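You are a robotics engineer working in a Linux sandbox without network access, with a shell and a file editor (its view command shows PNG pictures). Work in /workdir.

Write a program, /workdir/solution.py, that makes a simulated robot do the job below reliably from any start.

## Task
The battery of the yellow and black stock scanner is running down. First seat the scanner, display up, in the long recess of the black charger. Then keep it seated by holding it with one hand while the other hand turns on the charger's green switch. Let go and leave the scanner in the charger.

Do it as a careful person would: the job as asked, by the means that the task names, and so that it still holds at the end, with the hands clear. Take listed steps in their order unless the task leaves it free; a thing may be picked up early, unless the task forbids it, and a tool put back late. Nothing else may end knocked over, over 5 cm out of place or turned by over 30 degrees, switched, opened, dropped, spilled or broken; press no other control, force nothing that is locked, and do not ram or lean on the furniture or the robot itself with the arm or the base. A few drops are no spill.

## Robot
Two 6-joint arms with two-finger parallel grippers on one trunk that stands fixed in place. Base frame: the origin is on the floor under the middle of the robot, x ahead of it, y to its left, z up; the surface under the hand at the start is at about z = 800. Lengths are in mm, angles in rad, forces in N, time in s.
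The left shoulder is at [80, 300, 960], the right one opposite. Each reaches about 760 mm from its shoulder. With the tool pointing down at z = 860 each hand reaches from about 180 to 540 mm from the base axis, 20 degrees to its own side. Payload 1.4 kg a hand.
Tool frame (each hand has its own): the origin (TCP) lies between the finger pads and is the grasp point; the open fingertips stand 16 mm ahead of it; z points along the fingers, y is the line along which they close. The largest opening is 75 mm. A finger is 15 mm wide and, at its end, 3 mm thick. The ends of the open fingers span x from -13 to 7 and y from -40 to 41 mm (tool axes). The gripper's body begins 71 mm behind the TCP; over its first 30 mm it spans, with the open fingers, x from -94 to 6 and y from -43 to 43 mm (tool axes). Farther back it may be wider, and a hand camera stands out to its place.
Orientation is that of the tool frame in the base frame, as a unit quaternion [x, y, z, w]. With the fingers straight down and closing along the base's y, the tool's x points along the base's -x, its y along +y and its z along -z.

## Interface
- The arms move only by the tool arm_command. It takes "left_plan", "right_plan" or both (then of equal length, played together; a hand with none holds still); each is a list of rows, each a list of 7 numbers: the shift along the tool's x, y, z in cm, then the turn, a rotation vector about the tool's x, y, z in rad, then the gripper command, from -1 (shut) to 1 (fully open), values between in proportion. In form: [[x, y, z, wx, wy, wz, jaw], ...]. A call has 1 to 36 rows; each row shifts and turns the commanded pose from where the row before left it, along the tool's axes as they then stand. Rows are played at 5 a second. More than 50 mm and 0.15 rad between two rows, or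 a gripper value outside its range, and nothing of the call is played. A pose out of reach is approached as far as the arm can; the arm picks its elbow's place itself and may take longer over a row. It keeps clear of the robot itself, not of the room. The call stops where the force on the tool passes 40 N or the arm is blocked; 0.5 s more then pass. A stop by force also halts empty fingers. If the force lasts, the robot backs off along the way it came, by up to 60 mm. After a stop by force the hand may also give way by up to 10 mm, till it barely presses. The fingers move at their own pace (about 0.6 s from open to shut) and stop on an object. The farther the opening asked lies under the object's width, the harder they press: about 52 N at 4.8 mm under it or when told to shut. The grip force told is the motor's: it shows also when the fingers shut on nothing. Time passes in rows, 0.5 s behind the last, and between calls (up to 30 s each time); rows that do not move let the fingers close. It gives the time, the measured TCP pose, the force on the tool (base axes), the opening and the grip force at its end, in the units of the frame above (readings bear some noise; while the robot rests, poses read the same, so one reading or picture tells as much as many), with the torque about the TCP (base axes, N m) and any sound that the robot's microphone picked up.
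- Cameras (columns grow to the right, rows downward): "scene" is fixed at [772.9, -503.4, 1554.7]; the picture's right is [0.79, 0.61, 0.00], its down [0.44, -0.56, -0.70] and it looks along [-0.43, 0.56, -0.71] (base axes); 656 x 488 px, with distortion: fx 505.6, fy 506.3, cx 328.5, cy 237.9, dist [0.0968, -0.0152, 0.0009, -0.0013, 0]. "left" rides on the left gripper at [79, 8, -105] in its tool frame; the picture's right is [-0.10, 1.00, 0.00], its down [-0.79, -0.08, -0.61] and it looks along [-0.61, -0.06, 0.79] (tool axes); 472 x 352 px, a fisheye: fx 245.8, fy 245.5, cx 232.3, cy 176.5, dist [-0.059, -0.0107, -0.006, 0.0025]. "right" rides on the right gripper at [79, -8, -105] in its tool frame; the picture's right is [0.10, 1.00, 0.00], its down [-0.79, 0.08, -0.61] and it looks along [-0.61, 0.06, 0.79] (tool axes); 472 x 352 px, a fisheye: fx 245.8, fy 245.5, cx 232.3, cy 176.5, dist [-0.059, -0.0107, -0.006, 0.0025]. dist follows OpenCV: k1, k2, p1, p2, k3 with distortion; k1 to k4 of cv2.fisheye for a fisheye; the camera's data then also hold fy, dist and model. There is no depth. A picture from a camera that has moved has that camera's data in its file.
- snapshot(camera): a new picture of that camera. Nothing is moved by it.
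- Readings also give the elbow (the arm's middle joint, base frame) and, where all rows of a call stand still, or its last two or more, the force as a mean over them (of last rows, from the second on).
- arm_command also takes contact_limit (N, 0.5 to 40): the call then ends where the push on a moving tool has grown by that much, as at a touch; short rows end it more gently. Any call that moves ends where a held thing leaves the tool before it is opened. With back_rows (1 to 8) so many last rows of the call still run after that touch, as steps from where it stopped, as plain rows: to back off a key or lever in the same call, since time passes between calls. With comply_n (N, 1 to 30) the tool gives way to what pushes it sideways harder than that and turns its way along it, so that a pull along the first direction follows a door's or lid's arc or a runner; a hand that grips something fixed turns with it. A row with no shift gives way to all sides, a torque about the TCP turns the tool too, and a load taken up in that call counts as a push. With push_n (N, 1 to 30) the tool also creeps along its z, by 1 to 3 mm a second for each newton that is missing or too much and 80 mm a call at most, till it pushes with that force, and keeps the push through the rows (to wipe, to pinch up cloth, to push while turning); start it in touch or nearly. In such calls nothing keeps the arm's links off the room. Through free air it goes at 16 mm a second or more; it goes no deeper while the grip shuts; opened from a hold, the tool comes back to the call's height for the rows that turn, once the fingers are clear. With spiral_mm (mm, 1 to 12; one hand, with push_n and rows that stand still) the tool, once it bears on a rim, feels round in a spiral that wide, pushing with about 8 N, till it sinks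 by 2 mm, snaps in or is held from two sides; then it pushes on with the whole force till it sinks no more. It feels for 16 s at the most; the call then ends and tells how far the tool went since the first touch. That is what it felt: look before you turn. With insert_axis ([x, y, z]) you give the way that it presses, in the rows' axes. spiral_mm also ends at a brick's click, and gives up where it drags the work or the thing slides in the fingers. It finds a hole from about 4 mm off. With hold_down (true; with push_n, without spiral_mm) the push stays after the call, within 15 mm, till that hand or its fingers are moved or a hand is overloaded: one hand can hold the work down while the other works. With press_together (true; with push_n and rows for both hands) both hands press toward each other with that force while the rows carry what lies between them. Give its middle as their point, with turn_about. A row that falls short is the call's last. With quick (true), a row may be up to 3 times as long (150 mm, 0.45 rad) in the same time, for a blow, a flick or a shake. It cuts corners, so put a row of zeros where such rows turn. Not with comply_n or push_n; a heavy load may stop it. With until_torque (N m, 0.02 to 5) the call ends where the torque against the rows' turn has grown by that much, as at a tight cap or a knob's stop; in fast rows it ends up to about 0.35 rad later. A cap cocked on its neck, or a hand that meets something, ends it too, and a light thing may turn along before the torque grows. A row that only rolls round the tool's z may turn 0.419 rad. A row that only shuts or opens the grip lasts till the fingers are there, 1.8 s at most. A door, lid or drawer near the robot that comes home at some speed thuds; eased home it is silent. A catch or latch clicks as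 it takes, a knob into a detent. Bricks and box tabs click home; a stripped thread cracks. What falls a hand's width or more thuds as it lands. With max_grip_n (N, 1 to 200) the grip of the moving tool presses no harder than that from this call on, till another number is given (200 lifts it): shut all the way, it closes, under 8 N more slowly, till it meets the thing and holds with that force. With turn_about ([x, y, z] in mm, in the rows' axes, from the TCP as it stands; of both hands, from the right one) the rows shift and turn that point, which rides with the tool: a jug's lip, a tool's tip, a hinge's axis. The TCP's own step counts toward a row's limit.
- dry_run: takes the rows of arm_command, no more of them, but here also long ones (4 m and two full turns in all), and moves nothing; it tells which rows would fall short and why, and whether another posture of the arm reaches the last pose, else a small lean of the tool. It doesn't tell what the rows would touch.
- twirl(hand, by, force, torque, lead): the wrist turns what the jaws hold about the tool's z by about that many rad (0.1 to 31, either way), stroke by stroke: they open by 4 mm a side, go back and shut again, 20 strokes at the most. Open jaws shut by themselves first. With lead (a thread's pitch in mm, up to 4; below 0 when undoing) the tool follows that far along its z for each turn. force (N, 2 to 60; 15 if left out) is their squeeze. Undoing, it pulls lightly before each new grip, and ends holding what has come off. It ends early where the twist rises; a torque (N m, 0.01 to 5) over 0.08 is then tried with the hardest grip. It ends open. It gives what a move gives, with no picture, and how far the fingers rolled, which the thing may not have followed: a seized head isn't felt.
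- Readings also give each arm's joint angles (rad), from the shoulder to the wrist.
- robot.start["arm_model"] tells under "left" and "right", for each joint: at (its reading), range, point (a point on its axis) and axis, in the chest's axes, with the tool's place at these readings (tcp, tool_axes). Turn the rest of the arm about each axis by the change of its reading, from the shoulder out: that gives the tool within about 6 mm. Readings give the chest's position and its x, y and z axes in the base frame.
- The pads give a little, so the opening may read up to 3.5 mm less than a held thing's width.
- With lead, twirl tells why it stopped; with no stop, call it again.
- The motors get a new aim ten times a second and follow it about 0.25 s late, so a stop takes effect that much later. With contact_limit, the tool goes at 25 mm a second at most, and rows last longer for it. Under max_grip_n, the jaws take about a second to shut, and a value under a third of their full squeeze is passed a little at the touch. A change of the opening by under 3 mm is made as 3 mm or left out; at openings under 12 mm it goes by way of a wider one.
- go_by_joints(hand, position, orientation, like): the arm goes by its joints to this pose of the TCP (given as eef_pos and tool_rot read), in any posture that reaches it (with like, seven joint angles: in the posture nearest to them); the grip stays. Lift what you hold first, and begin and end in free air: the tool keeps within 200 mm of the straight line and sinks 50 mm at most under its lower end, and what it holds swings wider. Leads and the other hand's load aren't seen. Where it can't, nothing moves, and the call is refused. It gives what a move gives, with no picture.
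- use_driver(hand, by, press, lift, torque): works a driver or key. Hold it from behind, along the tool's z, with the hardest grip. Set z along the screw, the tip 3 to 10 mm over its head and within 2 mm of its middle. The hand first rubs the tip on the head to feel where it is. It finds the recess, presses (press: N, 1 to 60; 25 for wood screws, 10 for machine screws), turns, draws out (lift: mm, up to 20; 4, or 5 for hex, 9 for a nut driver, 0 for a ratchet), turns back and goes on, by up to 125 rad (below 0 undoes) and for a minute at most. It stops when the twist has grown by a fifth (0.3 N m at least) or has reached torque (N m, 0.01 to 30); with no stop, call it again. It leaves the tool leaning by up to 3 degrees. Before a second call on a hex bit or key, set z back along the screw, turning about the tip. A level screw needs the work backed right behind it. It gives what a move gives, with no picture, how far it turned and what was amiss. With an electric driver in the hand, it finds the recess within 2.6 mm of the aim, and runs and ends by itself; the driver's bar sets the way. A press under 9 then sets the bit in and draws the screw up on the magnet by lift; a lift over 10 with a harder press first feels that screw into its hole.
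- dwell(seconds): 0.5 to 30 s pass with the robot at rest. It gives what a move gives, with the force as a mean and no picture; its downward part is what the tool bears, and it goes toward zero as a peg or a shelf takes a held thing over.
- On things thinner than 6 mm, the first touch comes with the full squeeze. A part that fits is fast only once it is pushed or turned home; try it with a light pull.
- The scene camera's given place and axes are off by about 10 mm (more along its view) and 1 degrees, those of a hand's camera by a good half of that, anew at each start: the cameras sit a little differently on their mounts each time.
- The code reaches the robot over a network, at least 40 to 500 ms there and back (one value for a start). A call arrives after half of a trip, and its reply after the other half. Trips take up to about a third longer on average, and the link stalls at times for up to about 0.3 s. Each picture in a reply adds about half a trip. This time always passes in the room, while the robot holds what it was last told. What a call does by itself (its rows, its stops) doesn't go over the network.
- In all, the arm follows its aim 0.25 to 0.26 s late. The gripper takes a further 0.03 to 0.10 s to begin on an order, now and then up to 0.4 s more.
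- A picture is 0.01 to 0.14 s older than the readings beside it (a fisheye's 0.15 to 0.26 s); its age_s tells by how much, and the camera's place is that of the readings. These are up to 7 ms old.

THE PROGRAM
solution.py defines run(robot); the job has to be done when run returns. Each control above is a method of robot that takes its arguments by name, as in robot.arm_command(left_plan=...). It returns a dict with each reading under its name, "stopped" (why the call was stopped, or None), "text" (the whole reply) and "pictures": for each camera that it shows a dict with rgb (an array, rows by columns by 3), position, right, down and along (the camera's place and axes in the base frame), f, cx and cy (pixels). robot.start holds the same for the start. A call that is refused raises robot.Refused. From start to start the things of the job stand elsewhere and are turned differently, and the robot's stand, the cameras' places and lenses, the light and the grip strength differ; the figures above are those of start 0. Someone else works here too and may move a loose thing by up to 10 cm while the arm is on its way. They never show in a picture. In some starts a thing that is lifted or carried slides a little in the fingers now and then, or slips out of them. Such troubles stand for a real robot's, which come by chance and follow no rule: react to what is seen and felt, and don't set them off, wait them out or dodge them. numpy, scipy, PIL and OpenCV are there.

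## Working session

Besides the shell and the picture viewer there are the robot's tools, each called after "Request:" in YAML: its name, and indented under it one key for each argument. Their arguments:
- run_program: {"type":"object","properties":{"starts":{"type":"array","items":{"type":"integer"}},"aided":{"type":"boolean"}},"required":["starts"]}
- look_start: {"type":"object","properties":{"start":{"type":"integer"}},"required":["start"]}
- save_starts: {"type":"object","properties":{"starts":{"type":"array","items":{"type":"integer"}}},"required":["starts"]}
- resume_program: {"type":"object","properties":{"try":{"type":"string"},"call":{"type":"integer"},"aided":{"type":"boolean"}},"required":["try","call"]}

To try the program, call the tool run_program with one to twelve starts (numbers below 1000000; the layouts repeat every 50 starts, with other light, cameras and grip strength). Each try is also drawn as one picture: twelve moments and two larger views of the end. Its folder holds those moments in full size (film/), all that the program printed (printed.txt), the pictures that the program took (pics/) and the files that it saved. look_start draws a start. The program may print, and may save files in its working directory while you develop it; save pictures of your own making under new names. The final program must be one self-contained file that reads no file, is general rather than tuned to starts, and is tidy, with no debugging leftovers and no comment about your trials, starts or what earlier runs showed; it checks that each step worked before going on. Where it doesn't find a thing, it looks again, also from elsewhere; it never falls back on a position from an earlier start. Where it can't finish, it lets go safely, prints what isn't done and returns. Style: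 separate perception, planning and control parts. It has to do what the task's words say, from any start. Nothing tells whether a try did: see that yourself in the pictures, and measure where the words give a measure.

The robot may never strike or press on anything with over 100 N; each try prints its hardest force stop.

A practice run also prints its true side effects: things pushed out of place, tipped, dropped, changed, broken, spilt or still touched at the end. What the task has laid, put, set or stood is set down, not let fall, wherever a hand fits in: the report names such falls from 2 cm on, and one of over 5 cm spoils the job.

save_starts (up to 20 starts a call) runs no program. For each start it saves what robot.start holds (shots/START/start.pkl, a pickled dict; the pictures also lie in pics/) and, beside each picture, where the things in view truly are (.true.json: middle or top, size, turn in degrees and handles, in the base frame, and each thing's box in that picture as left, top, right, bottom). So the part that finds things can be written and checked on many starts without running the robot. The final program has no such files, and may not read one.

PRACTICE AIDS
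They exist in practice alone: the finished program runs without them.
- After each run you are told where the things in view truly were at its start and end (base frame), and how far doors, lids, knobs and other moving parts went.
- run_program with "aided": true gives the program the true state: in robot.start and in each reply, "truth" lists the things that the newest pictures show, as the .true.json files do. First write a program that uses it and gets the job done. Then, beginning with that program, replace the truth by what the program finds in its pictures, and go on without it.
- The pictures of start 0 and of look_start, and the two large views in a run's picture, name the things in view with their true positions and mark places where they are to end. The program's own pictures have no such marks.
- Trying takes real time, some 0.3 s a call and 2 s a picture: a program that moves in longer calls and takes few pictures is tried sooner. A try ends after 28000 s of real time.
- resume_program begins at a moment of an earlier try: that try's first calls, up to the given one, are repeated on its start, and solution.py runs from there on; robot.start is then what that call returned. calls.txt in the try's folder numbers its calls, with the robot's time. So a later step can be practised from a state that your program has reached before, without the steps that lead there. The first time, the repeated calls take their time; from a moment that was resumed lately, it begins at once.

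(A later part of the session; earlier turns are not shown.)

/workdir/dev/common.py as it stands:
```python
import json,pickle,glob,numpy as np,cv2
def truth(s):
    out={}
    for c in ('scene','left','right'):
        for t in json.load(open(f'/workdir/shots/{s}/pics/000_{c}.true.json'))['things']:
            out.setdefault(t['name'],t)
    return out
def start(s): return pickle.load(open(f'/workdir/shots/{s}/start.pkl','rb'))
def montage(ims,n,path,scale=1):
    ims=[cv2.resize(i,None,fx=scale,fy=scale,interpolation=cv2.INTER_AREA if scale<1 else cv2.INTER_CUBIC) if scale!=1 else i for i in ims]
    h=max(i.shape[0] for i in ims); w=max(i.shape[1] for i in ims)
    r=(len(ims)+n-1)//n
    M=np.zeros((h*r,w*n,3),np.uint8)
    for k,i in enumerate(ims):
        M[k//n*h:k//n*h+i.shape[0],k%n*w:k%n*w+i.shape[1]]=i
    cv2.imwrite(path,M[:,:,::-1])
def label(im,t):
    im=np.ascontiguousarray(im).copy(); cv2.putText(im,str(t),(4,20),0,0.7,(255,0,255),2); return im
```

View /workdir/view/m0.png

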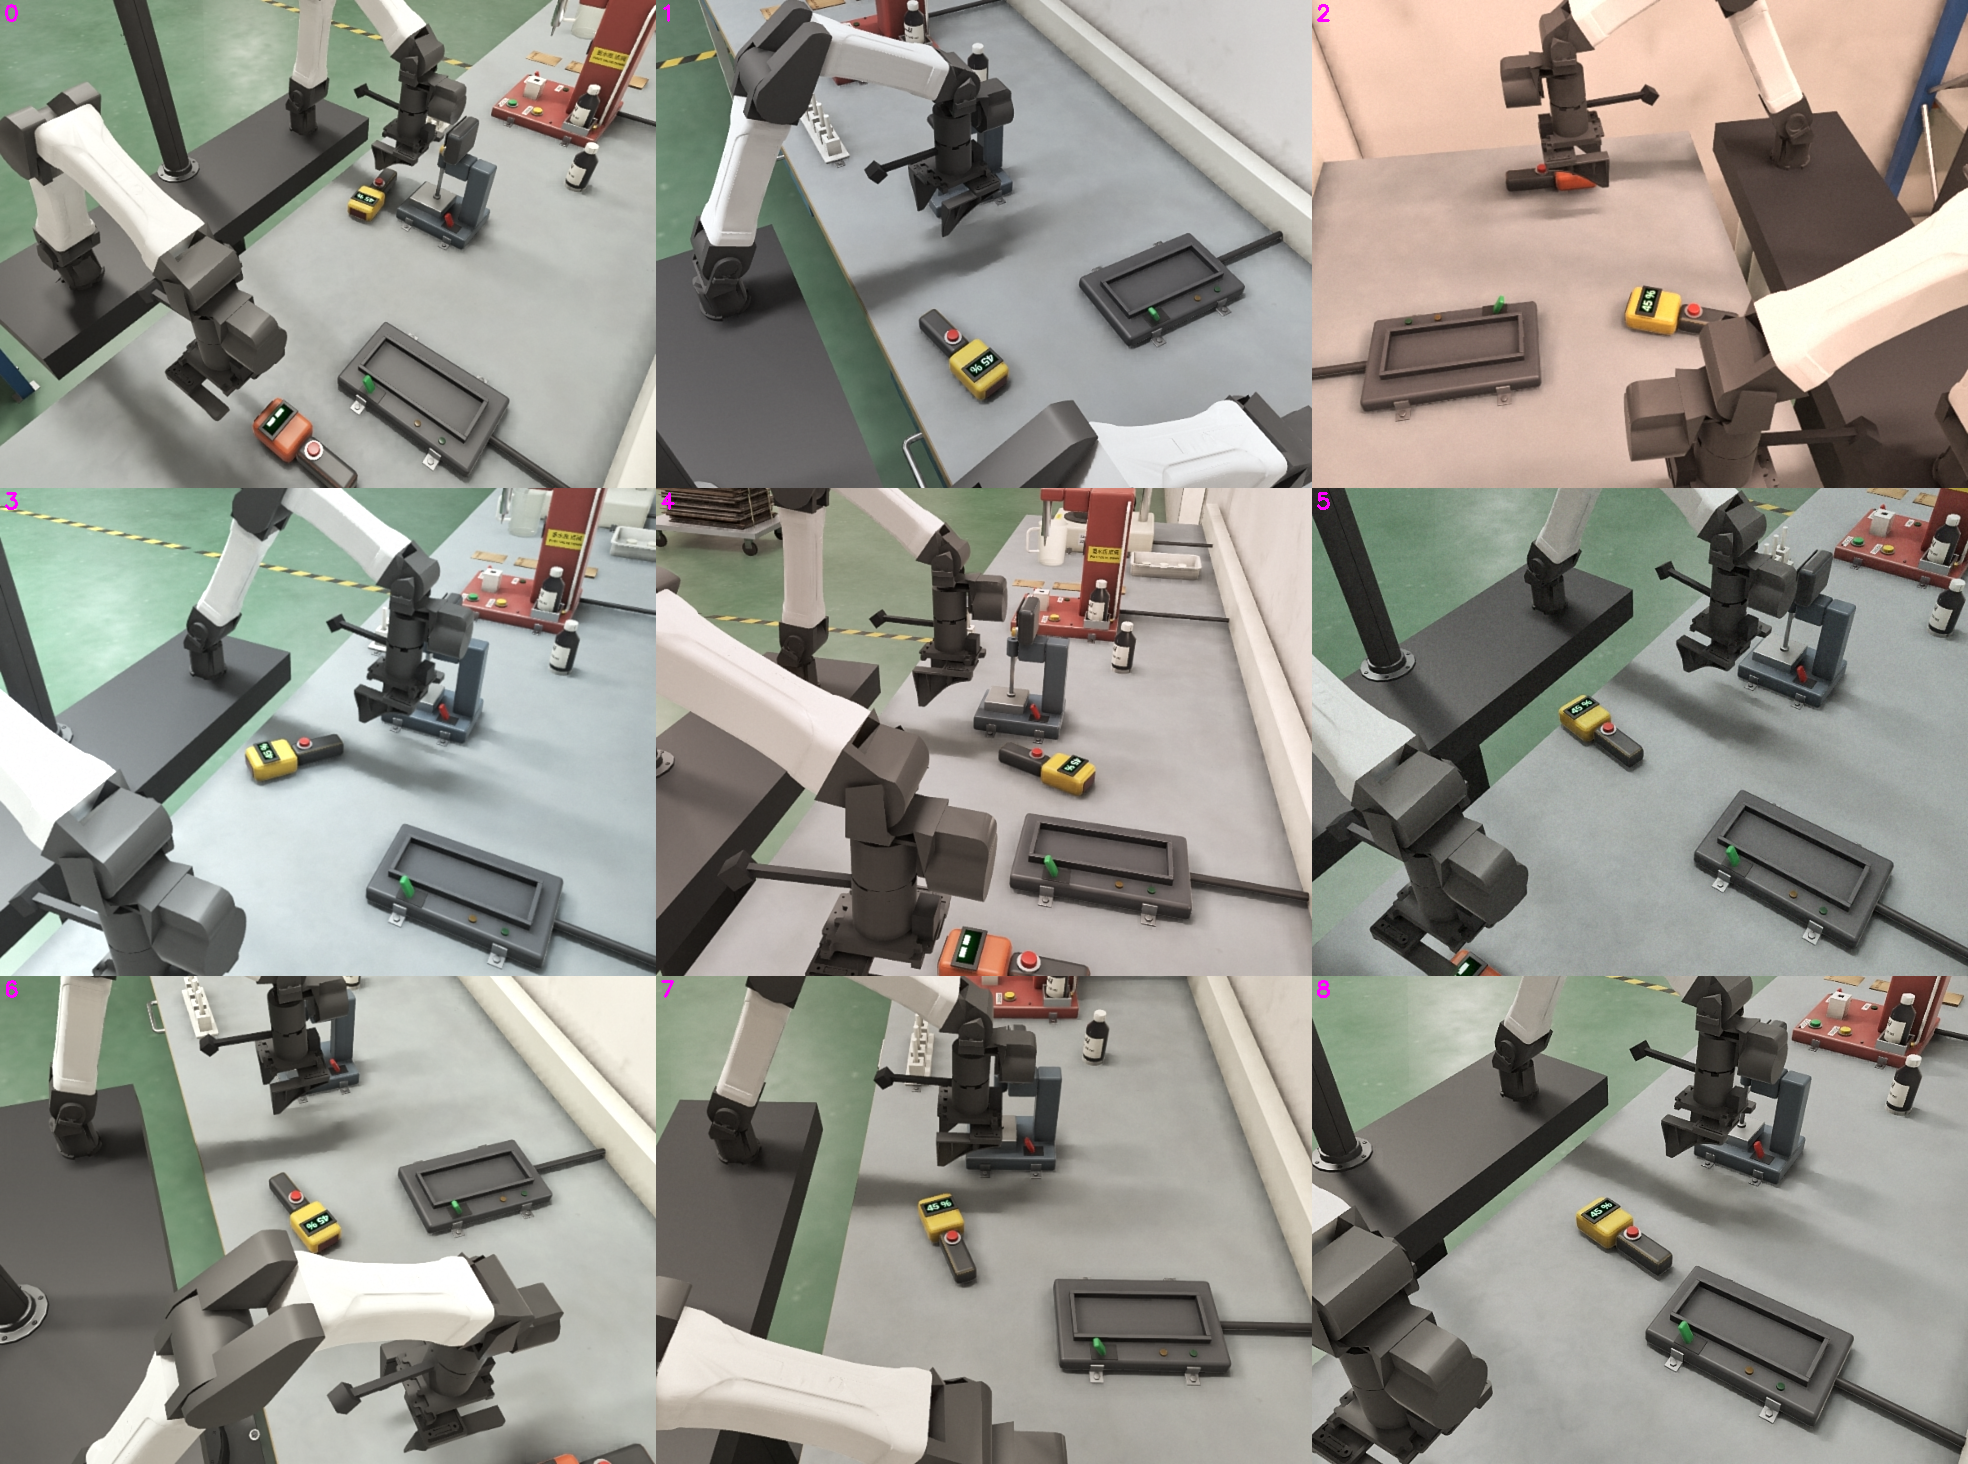

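View /workdir/view/m9.png

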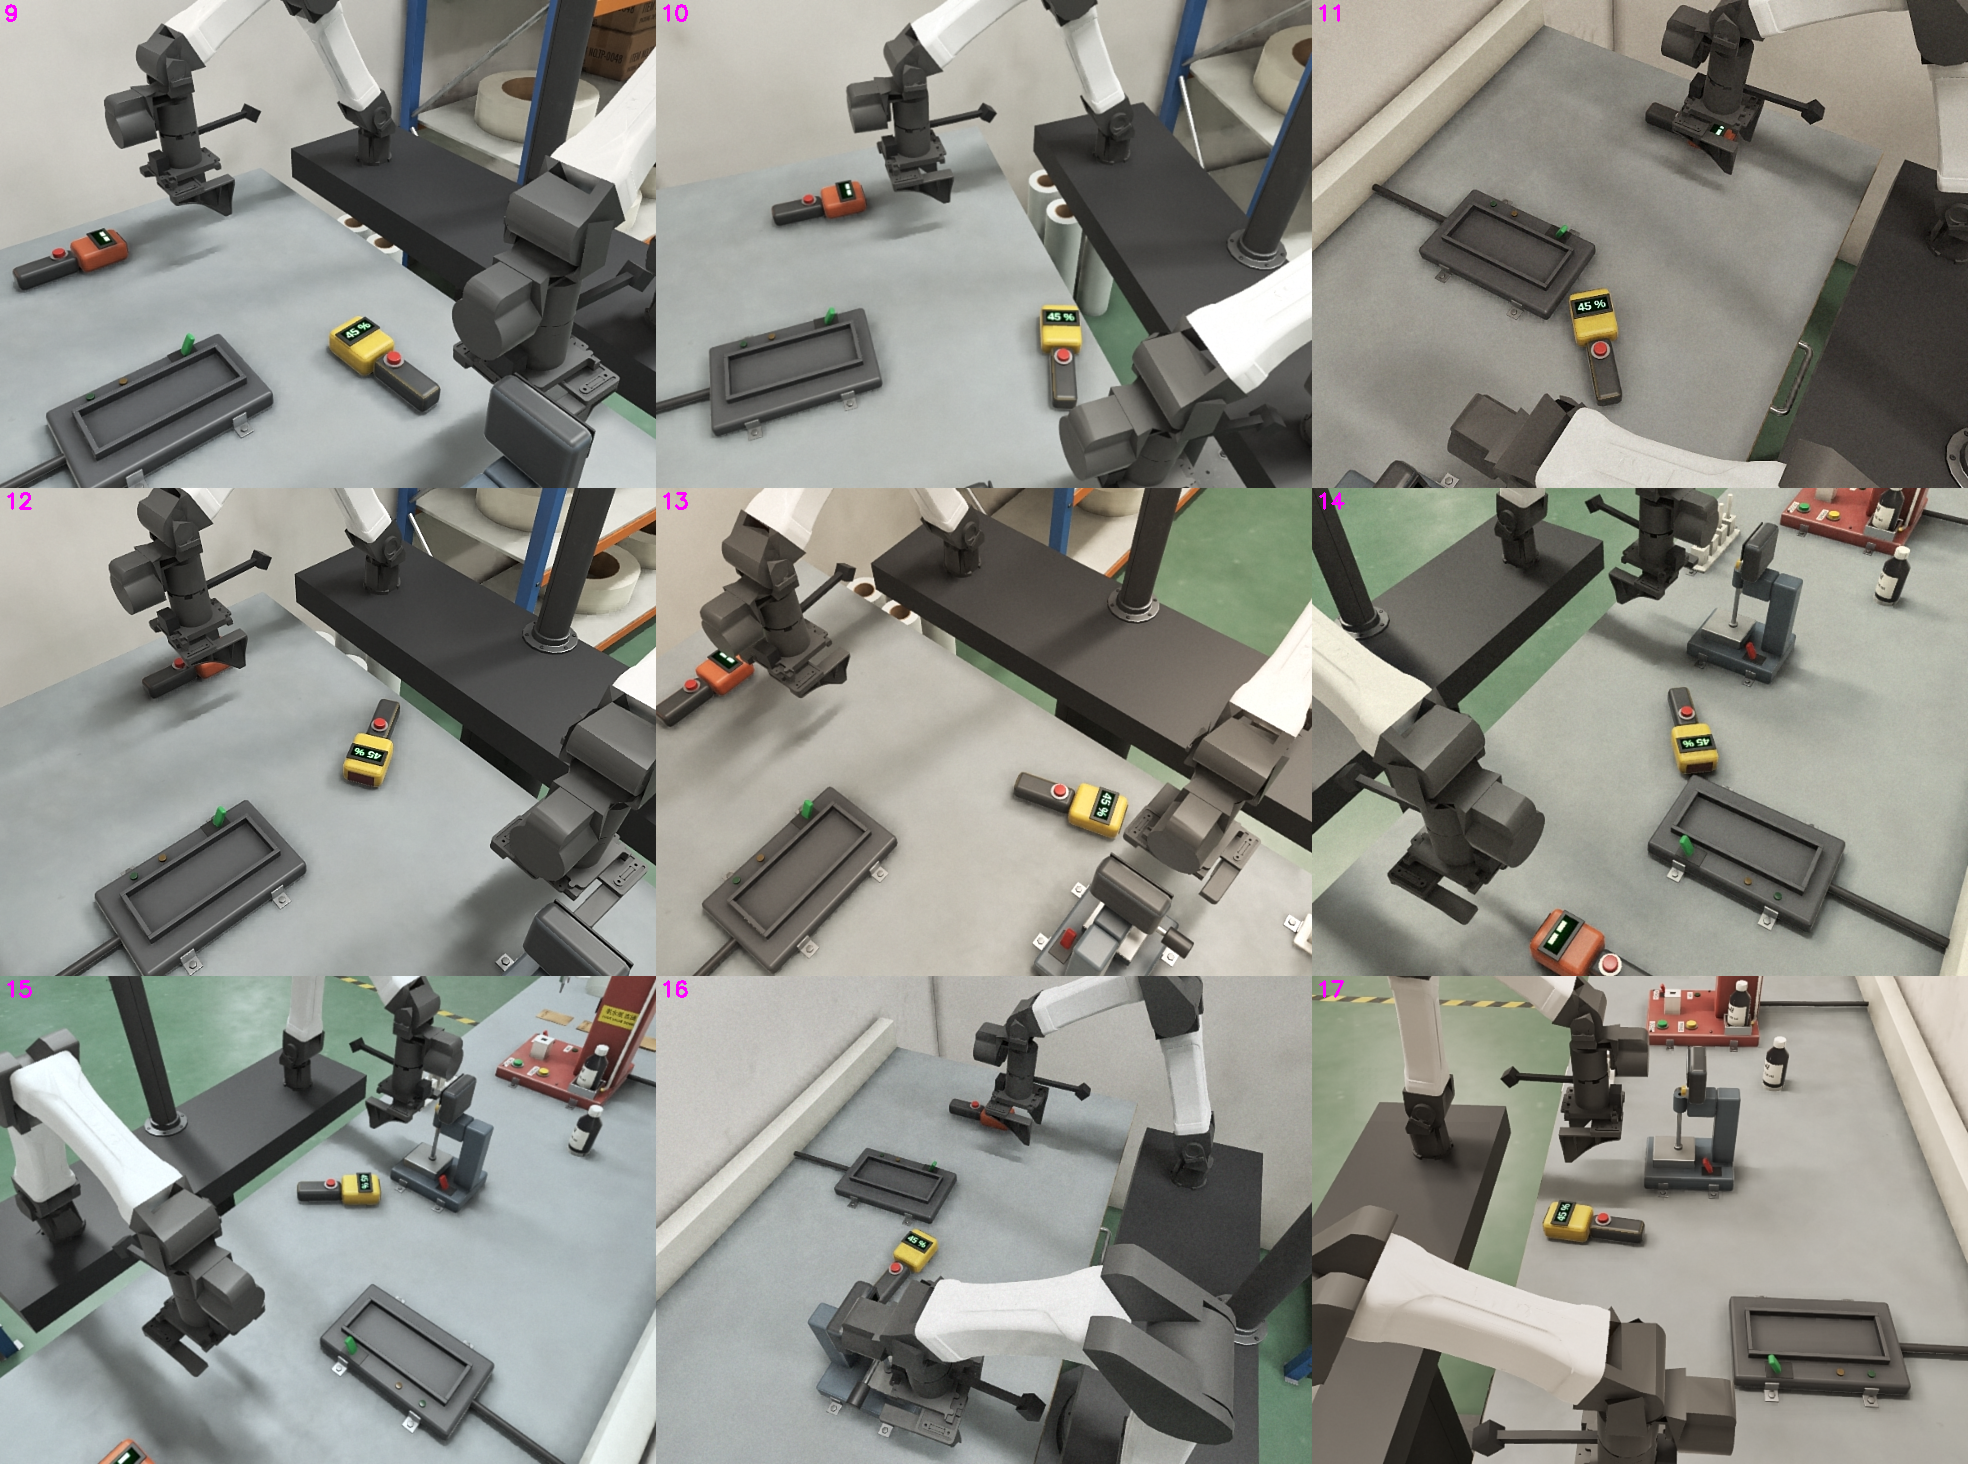

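```bash
cd /workdir/dev; python3 -c "
from common import *
montage([label(start(s)['pictures']['scene']['rgb'],s) for s in range(18,50)],6,f'../view/mrest.png',0.5)
for s in range(50):
    T=truth(s)
    print(s,[(k[:14],T[k].get('centre'),T[k].get('yaw')) for k in ('infrared thermometer','ink bottle','thickness gauge lifting knob') if k in T])
" | head -50
```

```text
0 [('infrared therm', [557.0, -281.0, 818.0], 90.0), ('ink bottle', [645.0, 560.0, 854.0], -99.0), ('thickness gaug', [445.0, 320.0, 908.0], None)]
1 [('infrared therm', [472.0, -320.0, 818.0], 90.0), ('thickness gaug', [495.0, 470.0, 908.0], None)]
2 [('infrared therm', [484.0, -370.0, 818.0], 90.0), ('thickness gaug', [445.0, 420.0, 908.0], None)]
3 [('infrared therm', [489.0, -320.0, 818.0], 90.0), ('thickness gaug', [445.0, 470.0, 908.0], None)]
4 [('infrared therm', [557.0, -205.0, 818.0], 90.0), ('thickness gaug', [445.0, 420.0, 908.0], None)]
5 [('infrared therm', [500.0, -320.0, 818.0], 90.0), ('thickness gaug', [495.0, 470.0, 908.0], None)]
6 [('infrared therm', [607.0, -420.0, 818.0], 90.0), ('thickness gaug', [495.0, 470.0, 908.0], None)]
7 [('infrared therm', [607.0, -404.0, 818.0], 90.0), ('thickness gaug', [495.0, 420.0, 908.0], None)]
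8 [('infrared therm', [557.0, -426.0, 818.0], 90.0), ('thickness gaug', [445.0, 470.0, 908.0], None)]
9 [('infrared therm', [625.0, -370.0, 818.0], 90.0), ('thickness gaug', [445.0, 420.0, 908.0], None)]
10 [('infrared therm', [607.0, -385.0, 818.0], 90.0), ('thickness gaug', [495.0, 370.0, 908.0], None)]
11 [('infrared therm', [512.0, -370.0, 818.0], 90.0), ('thickness gaug', [445.0, 420.0, 908.0], None)]
12 [('infrared therm', [440.0, -370.0, 818.0], 90.0), ('thickness gaug', [445.0, 420.0, 908.0], None)]
13 [('infrared therm', [523.0, -470.0, 818.0], 90.0), ('ink bottle', [645.0, 560.0, 854.0], -99.0), ('thickness gaug', [445.0, 320.0, 908.0], None)]
14 [('infrared therm', [607.0, -285.0, 818.0], 90.0), ('thickness gaug', [495.0, 370.0, 908.0], None)]
15 [('infrared therm', [510.0, -470.0, 818.0], 90.0), ('ink bottle', [645.0, 560.0, 854.0], -99.0), ('thickness gaug', [445.0, 320.0, 908.0], None)]
16 [('infrared therm', [557.0, -392.0, 818.0], 90.0), ('ink bottle', [645.0, 560.0, 854.0], -99.0), ('thickness gaug', [445.0, 320.0, 908.0], None)]
17 [('infrared therm', [607.0, -378.0, 818.0], 90.0), ('thickness gaug', [495.0, 370.0, 908.0], None)]
18 [('infrared therm', [557.0, -273.0, 818.0], 90.0), ('ink bottle', [645.0, 560.0, 854.0], -99.0), ('thickness gaug', [445.0, 320.0, 908.0], None)]
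19 [('infrared therm', [520.0, -320.0, 818.0], 90.0), ('thickness gaug', [445.0, 470.0, 908.0], None)]
20 [('infrared therm', [607.0, -255.0, 818.0], 90.0), ('thickness gaug', [495.0, 420.0, 908.0], None)]
21 [('infrared therm', [621.0, -320.0, 818.0], 90.0), ('thickness gaug', [445.0, 470.0, 908.0], None)]
22 [('infrared therm', [557.0, -245.0, 818.0], 90.0), ('thickness gaug', [445.0, 420.0, 908.0], None)]
23 [('infrared therm', [607.0, -271.0, 818.0], 90.0), ('thickness gaug', [495.0, 420.0, 908.0], None)]
24 [('infrared therm', [557.0, -182.0, 818.0], 90.0), ('thickness gaug', [445.0, 420.0, 908.0], None)]
25 [('infrared therm', [457.0, -370.0, 818.0], 90.0), ('thickness gaug', [495.0, 420.0, 908.0], None)]
26 [('infrared therm', [557.0, -346.0, 818.0], 90.0), ('ink bottle', [645.0, 560.0, 854.0], -99.0), ('thickness gaug', [445.0, 320.0, 908.0], None)]
27 [('infrared therm', [548.0, -320.0, 818.0], 90.0), ('thickness gaug', [495.0, 470.0, 908.0], None)]
28 [('infrared therm', [557.0, -437.0, 818.0], 90.0), ('thickness gaug', [445.0, 420.0, 908.0], None)]
29 [('infrared therm', [557.0, -214.0, 818.0], 90.0), ('thickness gaug', [445.0, 420.0, 908.0], None)]
30 [('infrared therm', [607.0, -285.0, 818.0], 90.0), ('thickness gaug', [495.0, 370.0, 908.0], None)]
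31 [('infrared therm', [424.0, -370.0, 818.0], 90.0), ('thickness gaug', [445.0, 420.0, 908.0], None)]
32 [('infrared therm', [607.0, -252.0, 818.0], 90.0), ('thickness gaug', [495.0, 420.0, 908.0], None)]
33 [('infrared therm', [652.0, -420.0, 818.0], 90.0), ('thickness gaug', [445.0, 370.0, 908.0], None)]
34 [('infrared therm', [557.0, -318.0, 818.0], 90.0), ('thickness gaug', [445.0, 420.0, 908.0], None)]
35 [('infrared therm', [607.0, -382.0, 818.0], 90.0), ('thickness gaug', [495.0, 370.0, 908.0], None)]
36 [('infrared therm', [607.0, -210.0, 818.0], 90.0), ('thickness gaug', [495.0, 470.0, 908.0], None)]
37 [('infrared therm', [638.0, -320.0, 818.0], 90.0), ('thickness gaug', [445.0, 470.0, 908.0], None)]
38 [('infrared therm', [557.0, -238.0, 818.0], 90.0), ('thickness gaug', [445.0, 370.0, 908.0], None)]
39 [('infrared therm', [484.0, -320.0, 818.0], 90.0), ('thickness gaug', [445.0, 470.0, 908.0], None)]
40 [('infrared therm', [557.0, -312.0, 818.0], 90.0), ('thickness gaug', [445.0, 370.0, 908.0], None)]
41 [('infrared therm', [607.0, -384.0, 818.0], 90.0), ('thickness gaug', [495.0, 470.0, 908.0], None)]
42 [('infrared therm', [557.0, -175.0, 818.0], 90.0), ('thickness gaug', [445.0, 420.0, 908.0], None)]
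43 [('infrared therm', [557.0, -227.0, 818.0], 90.0), ('thickness gaug', [445.0, 470.0, 908.0], None)]
44 [('infrared therm', [607.0, -387.0, 818.0], 90.0), ('thickness gaug', [495.0, 470.0, 908.0], None)]
45 [('infrared therm', [557.0, -479.0, 818.0], 90.0), ('thickness gaug', [445.0, 420.0, 908.0], None)]
46 [('infrared therm', [557.0, -214.0, 818.0], 90.0), ('thickness gaug', [445.0, 420.0, 908.0], None)]
47 [('infrared therm', [438.0, -370.0, 818.0], 90.0), ('thickness gaug', [445.0, 420.0, 908.0], None)]
48 [('infrared therm', [557.0, -185.0, 818.0], 90.0), ('thickness gaug', [445.0, 420.0, 908.0], None)]
49 [('infrared therm', [426.0, -470.0, 818.0], 90.0), ('ink bottle', [645.0, 560.0, 854.0], -99.0), ('thickness gaug', [445.0, 320.0, 908.0], None)]
```

View /workdir/view/mrest.png

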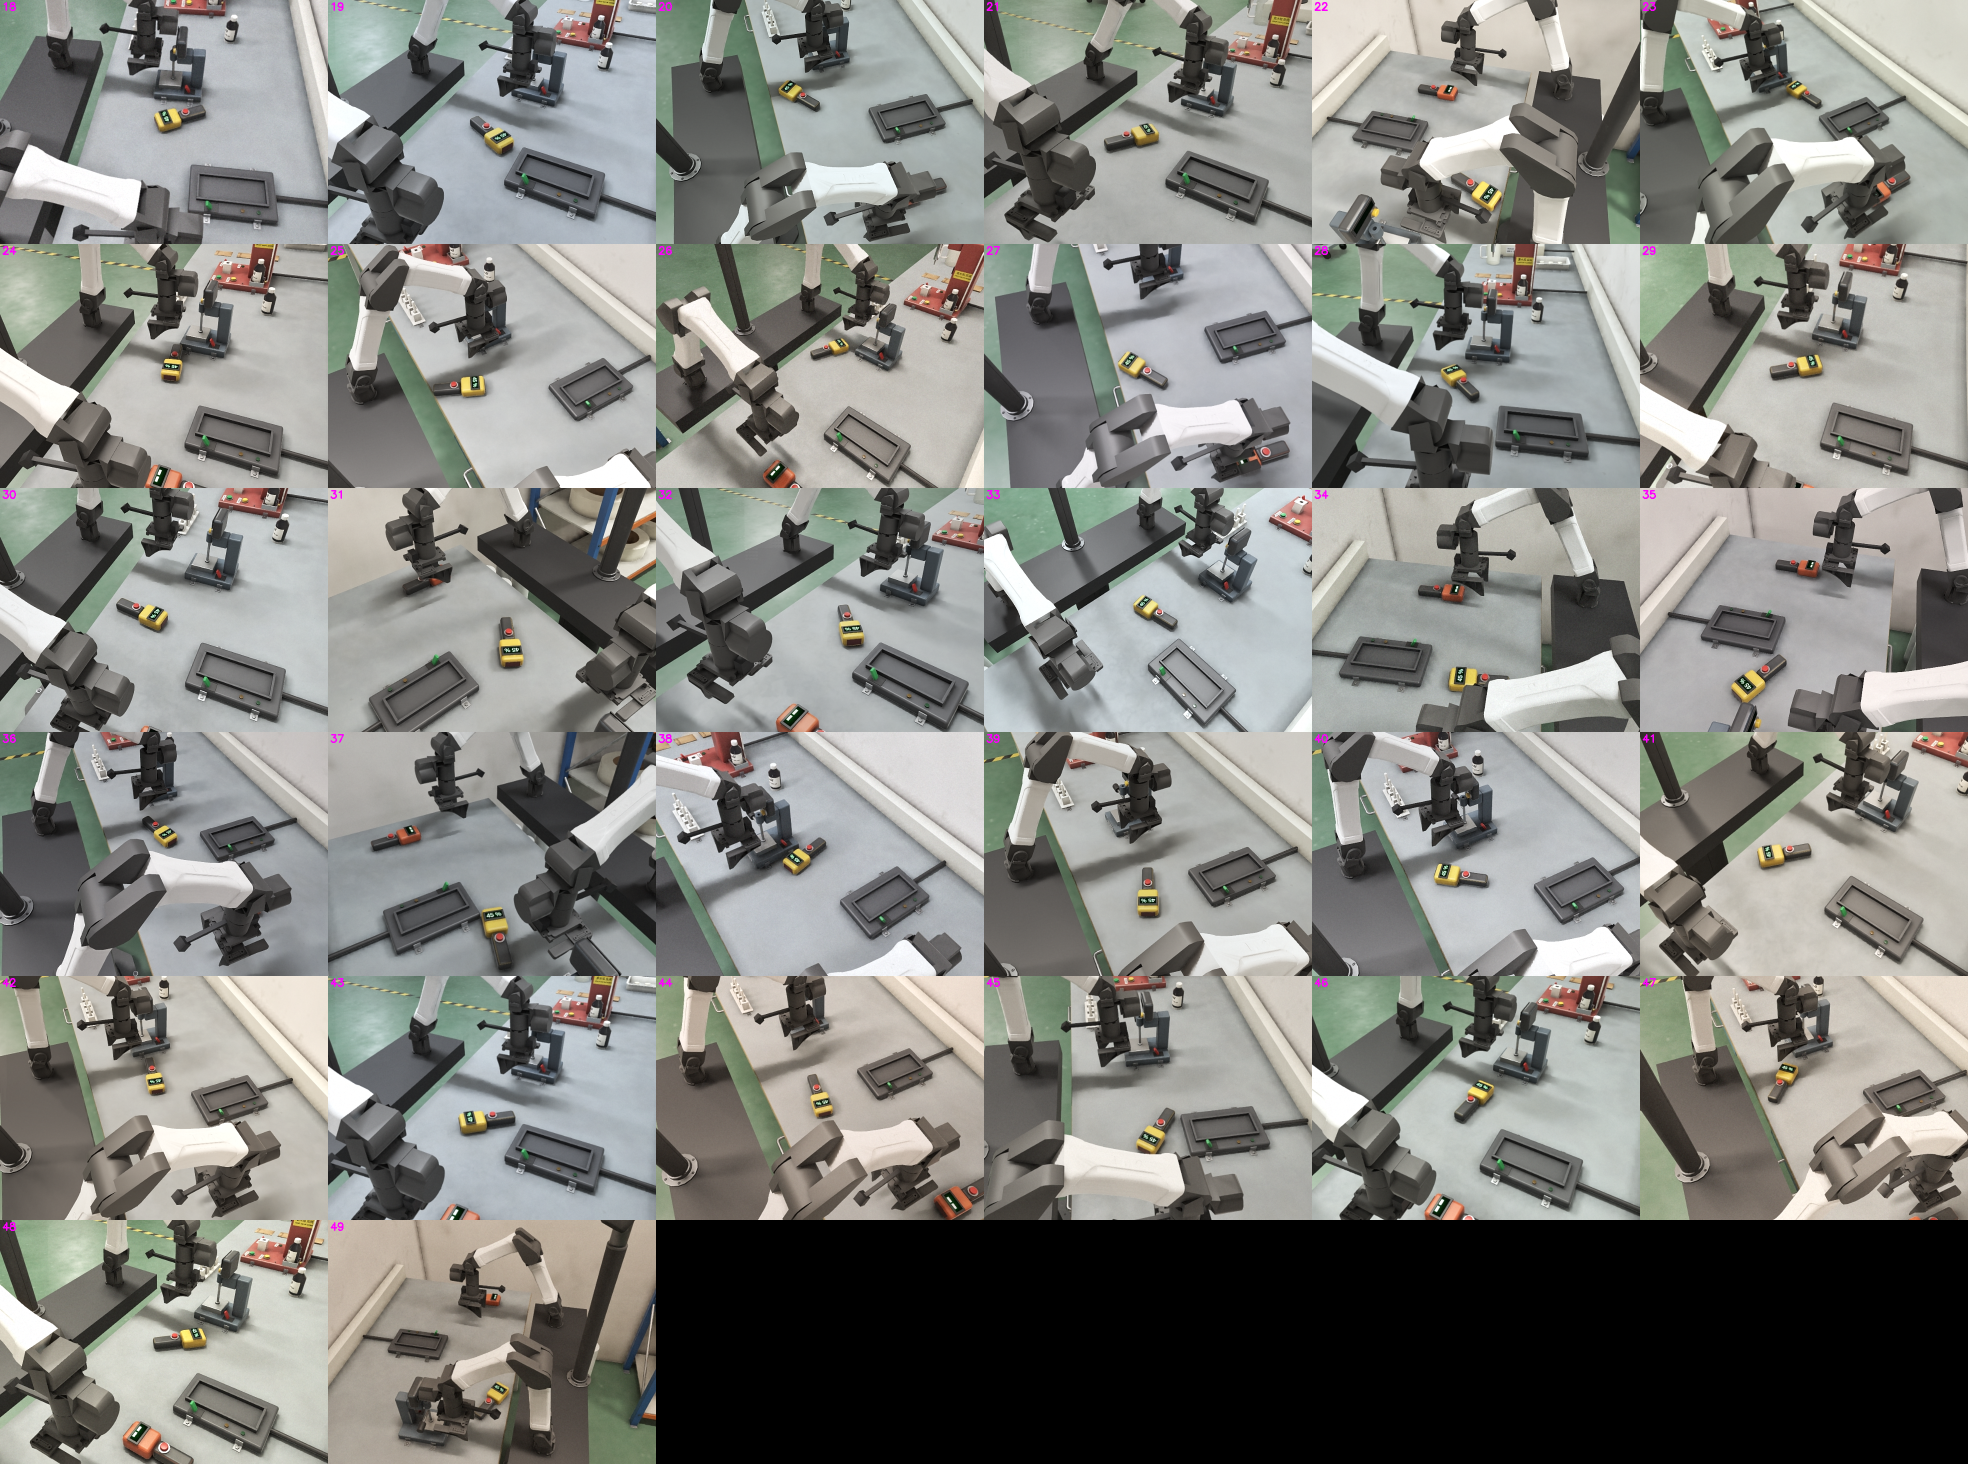

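```bash
cd /workdir/dev; cat >> common.py <<'E'
def project(cam,P):
    P=np.atleast_2d(np.asarray(P,float))-np.asarray(cam['position'])
    R=np.array([cam['right'],cam['down'],cam['along']])
    q=P@R.T
    d=np.asarray(cam['dist'])
    if cam['model']=='fisheye':
        r=np.hypot(q[:,0],q[:,1]); th=np.arctan2(r,q[:,2])
        td=th*(1+d[0]*th**2+d[1]*th**4+d[2]*th**6+d[3]*th**8)
        x=q[:,0]/np.maximum(r,1e-9)*td;y=q[:,1]/np.maximum(r,1e-9)*td
    else:
        a=q[:,0]/q[:,2];b=q[:,1]/q[:,2];r2=a*a+b*b
        k=1+d[0]*r2+d[1]*r2**2+d[4]*r2**3
        x=a*k+2*d[2]*a*b+d[3]*(r2+2*a*a);y=b*k+d[2]*(r2+2*b*b)+2*d[3]*a*b
    return np.stack([cam['f']*x+cam['cx'],cam['fy']*y+cam['cy']],1)
def crop(cam,P,r,z):
    u=project(cam,P)[0]
    M=np.array([[z,0,-z*(u[0]-r)],[0,z,-z*(u[1]-r)]])
    return cv2.warpAffine(cam['rgb'],M,(int(2*r*z),int(2*r*z)),flags=cv2.INTER_CUBIC)
E
python3 -c "
from common import *
ims=[]
for s in (4,9,7,21,31,12):
    ims.append(label(crop(start(s)['pictures']['scene'],truth(s)['scanner cradle']['top'],125,2.6),s))
montage(ims,3,'../view/a.png')
ims=[]
for s in (4,9,7,21,31,12,8,17,11,43,48,3):
    ims.append(label(crop(start(s)['pictures']['scene'],truth(s)['stock scanner']['centre'],70,3.5),s))
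montage(ims,4,'../view/b.png')
ims=[]
for s in (0,24,25,47):
    for c in ('left','right'):
        ims.append(label(start(s)['pictures'][c]['rgb'],s))
montage(ims,4,'../view/c.png')
"
```

```text
(no output)
```

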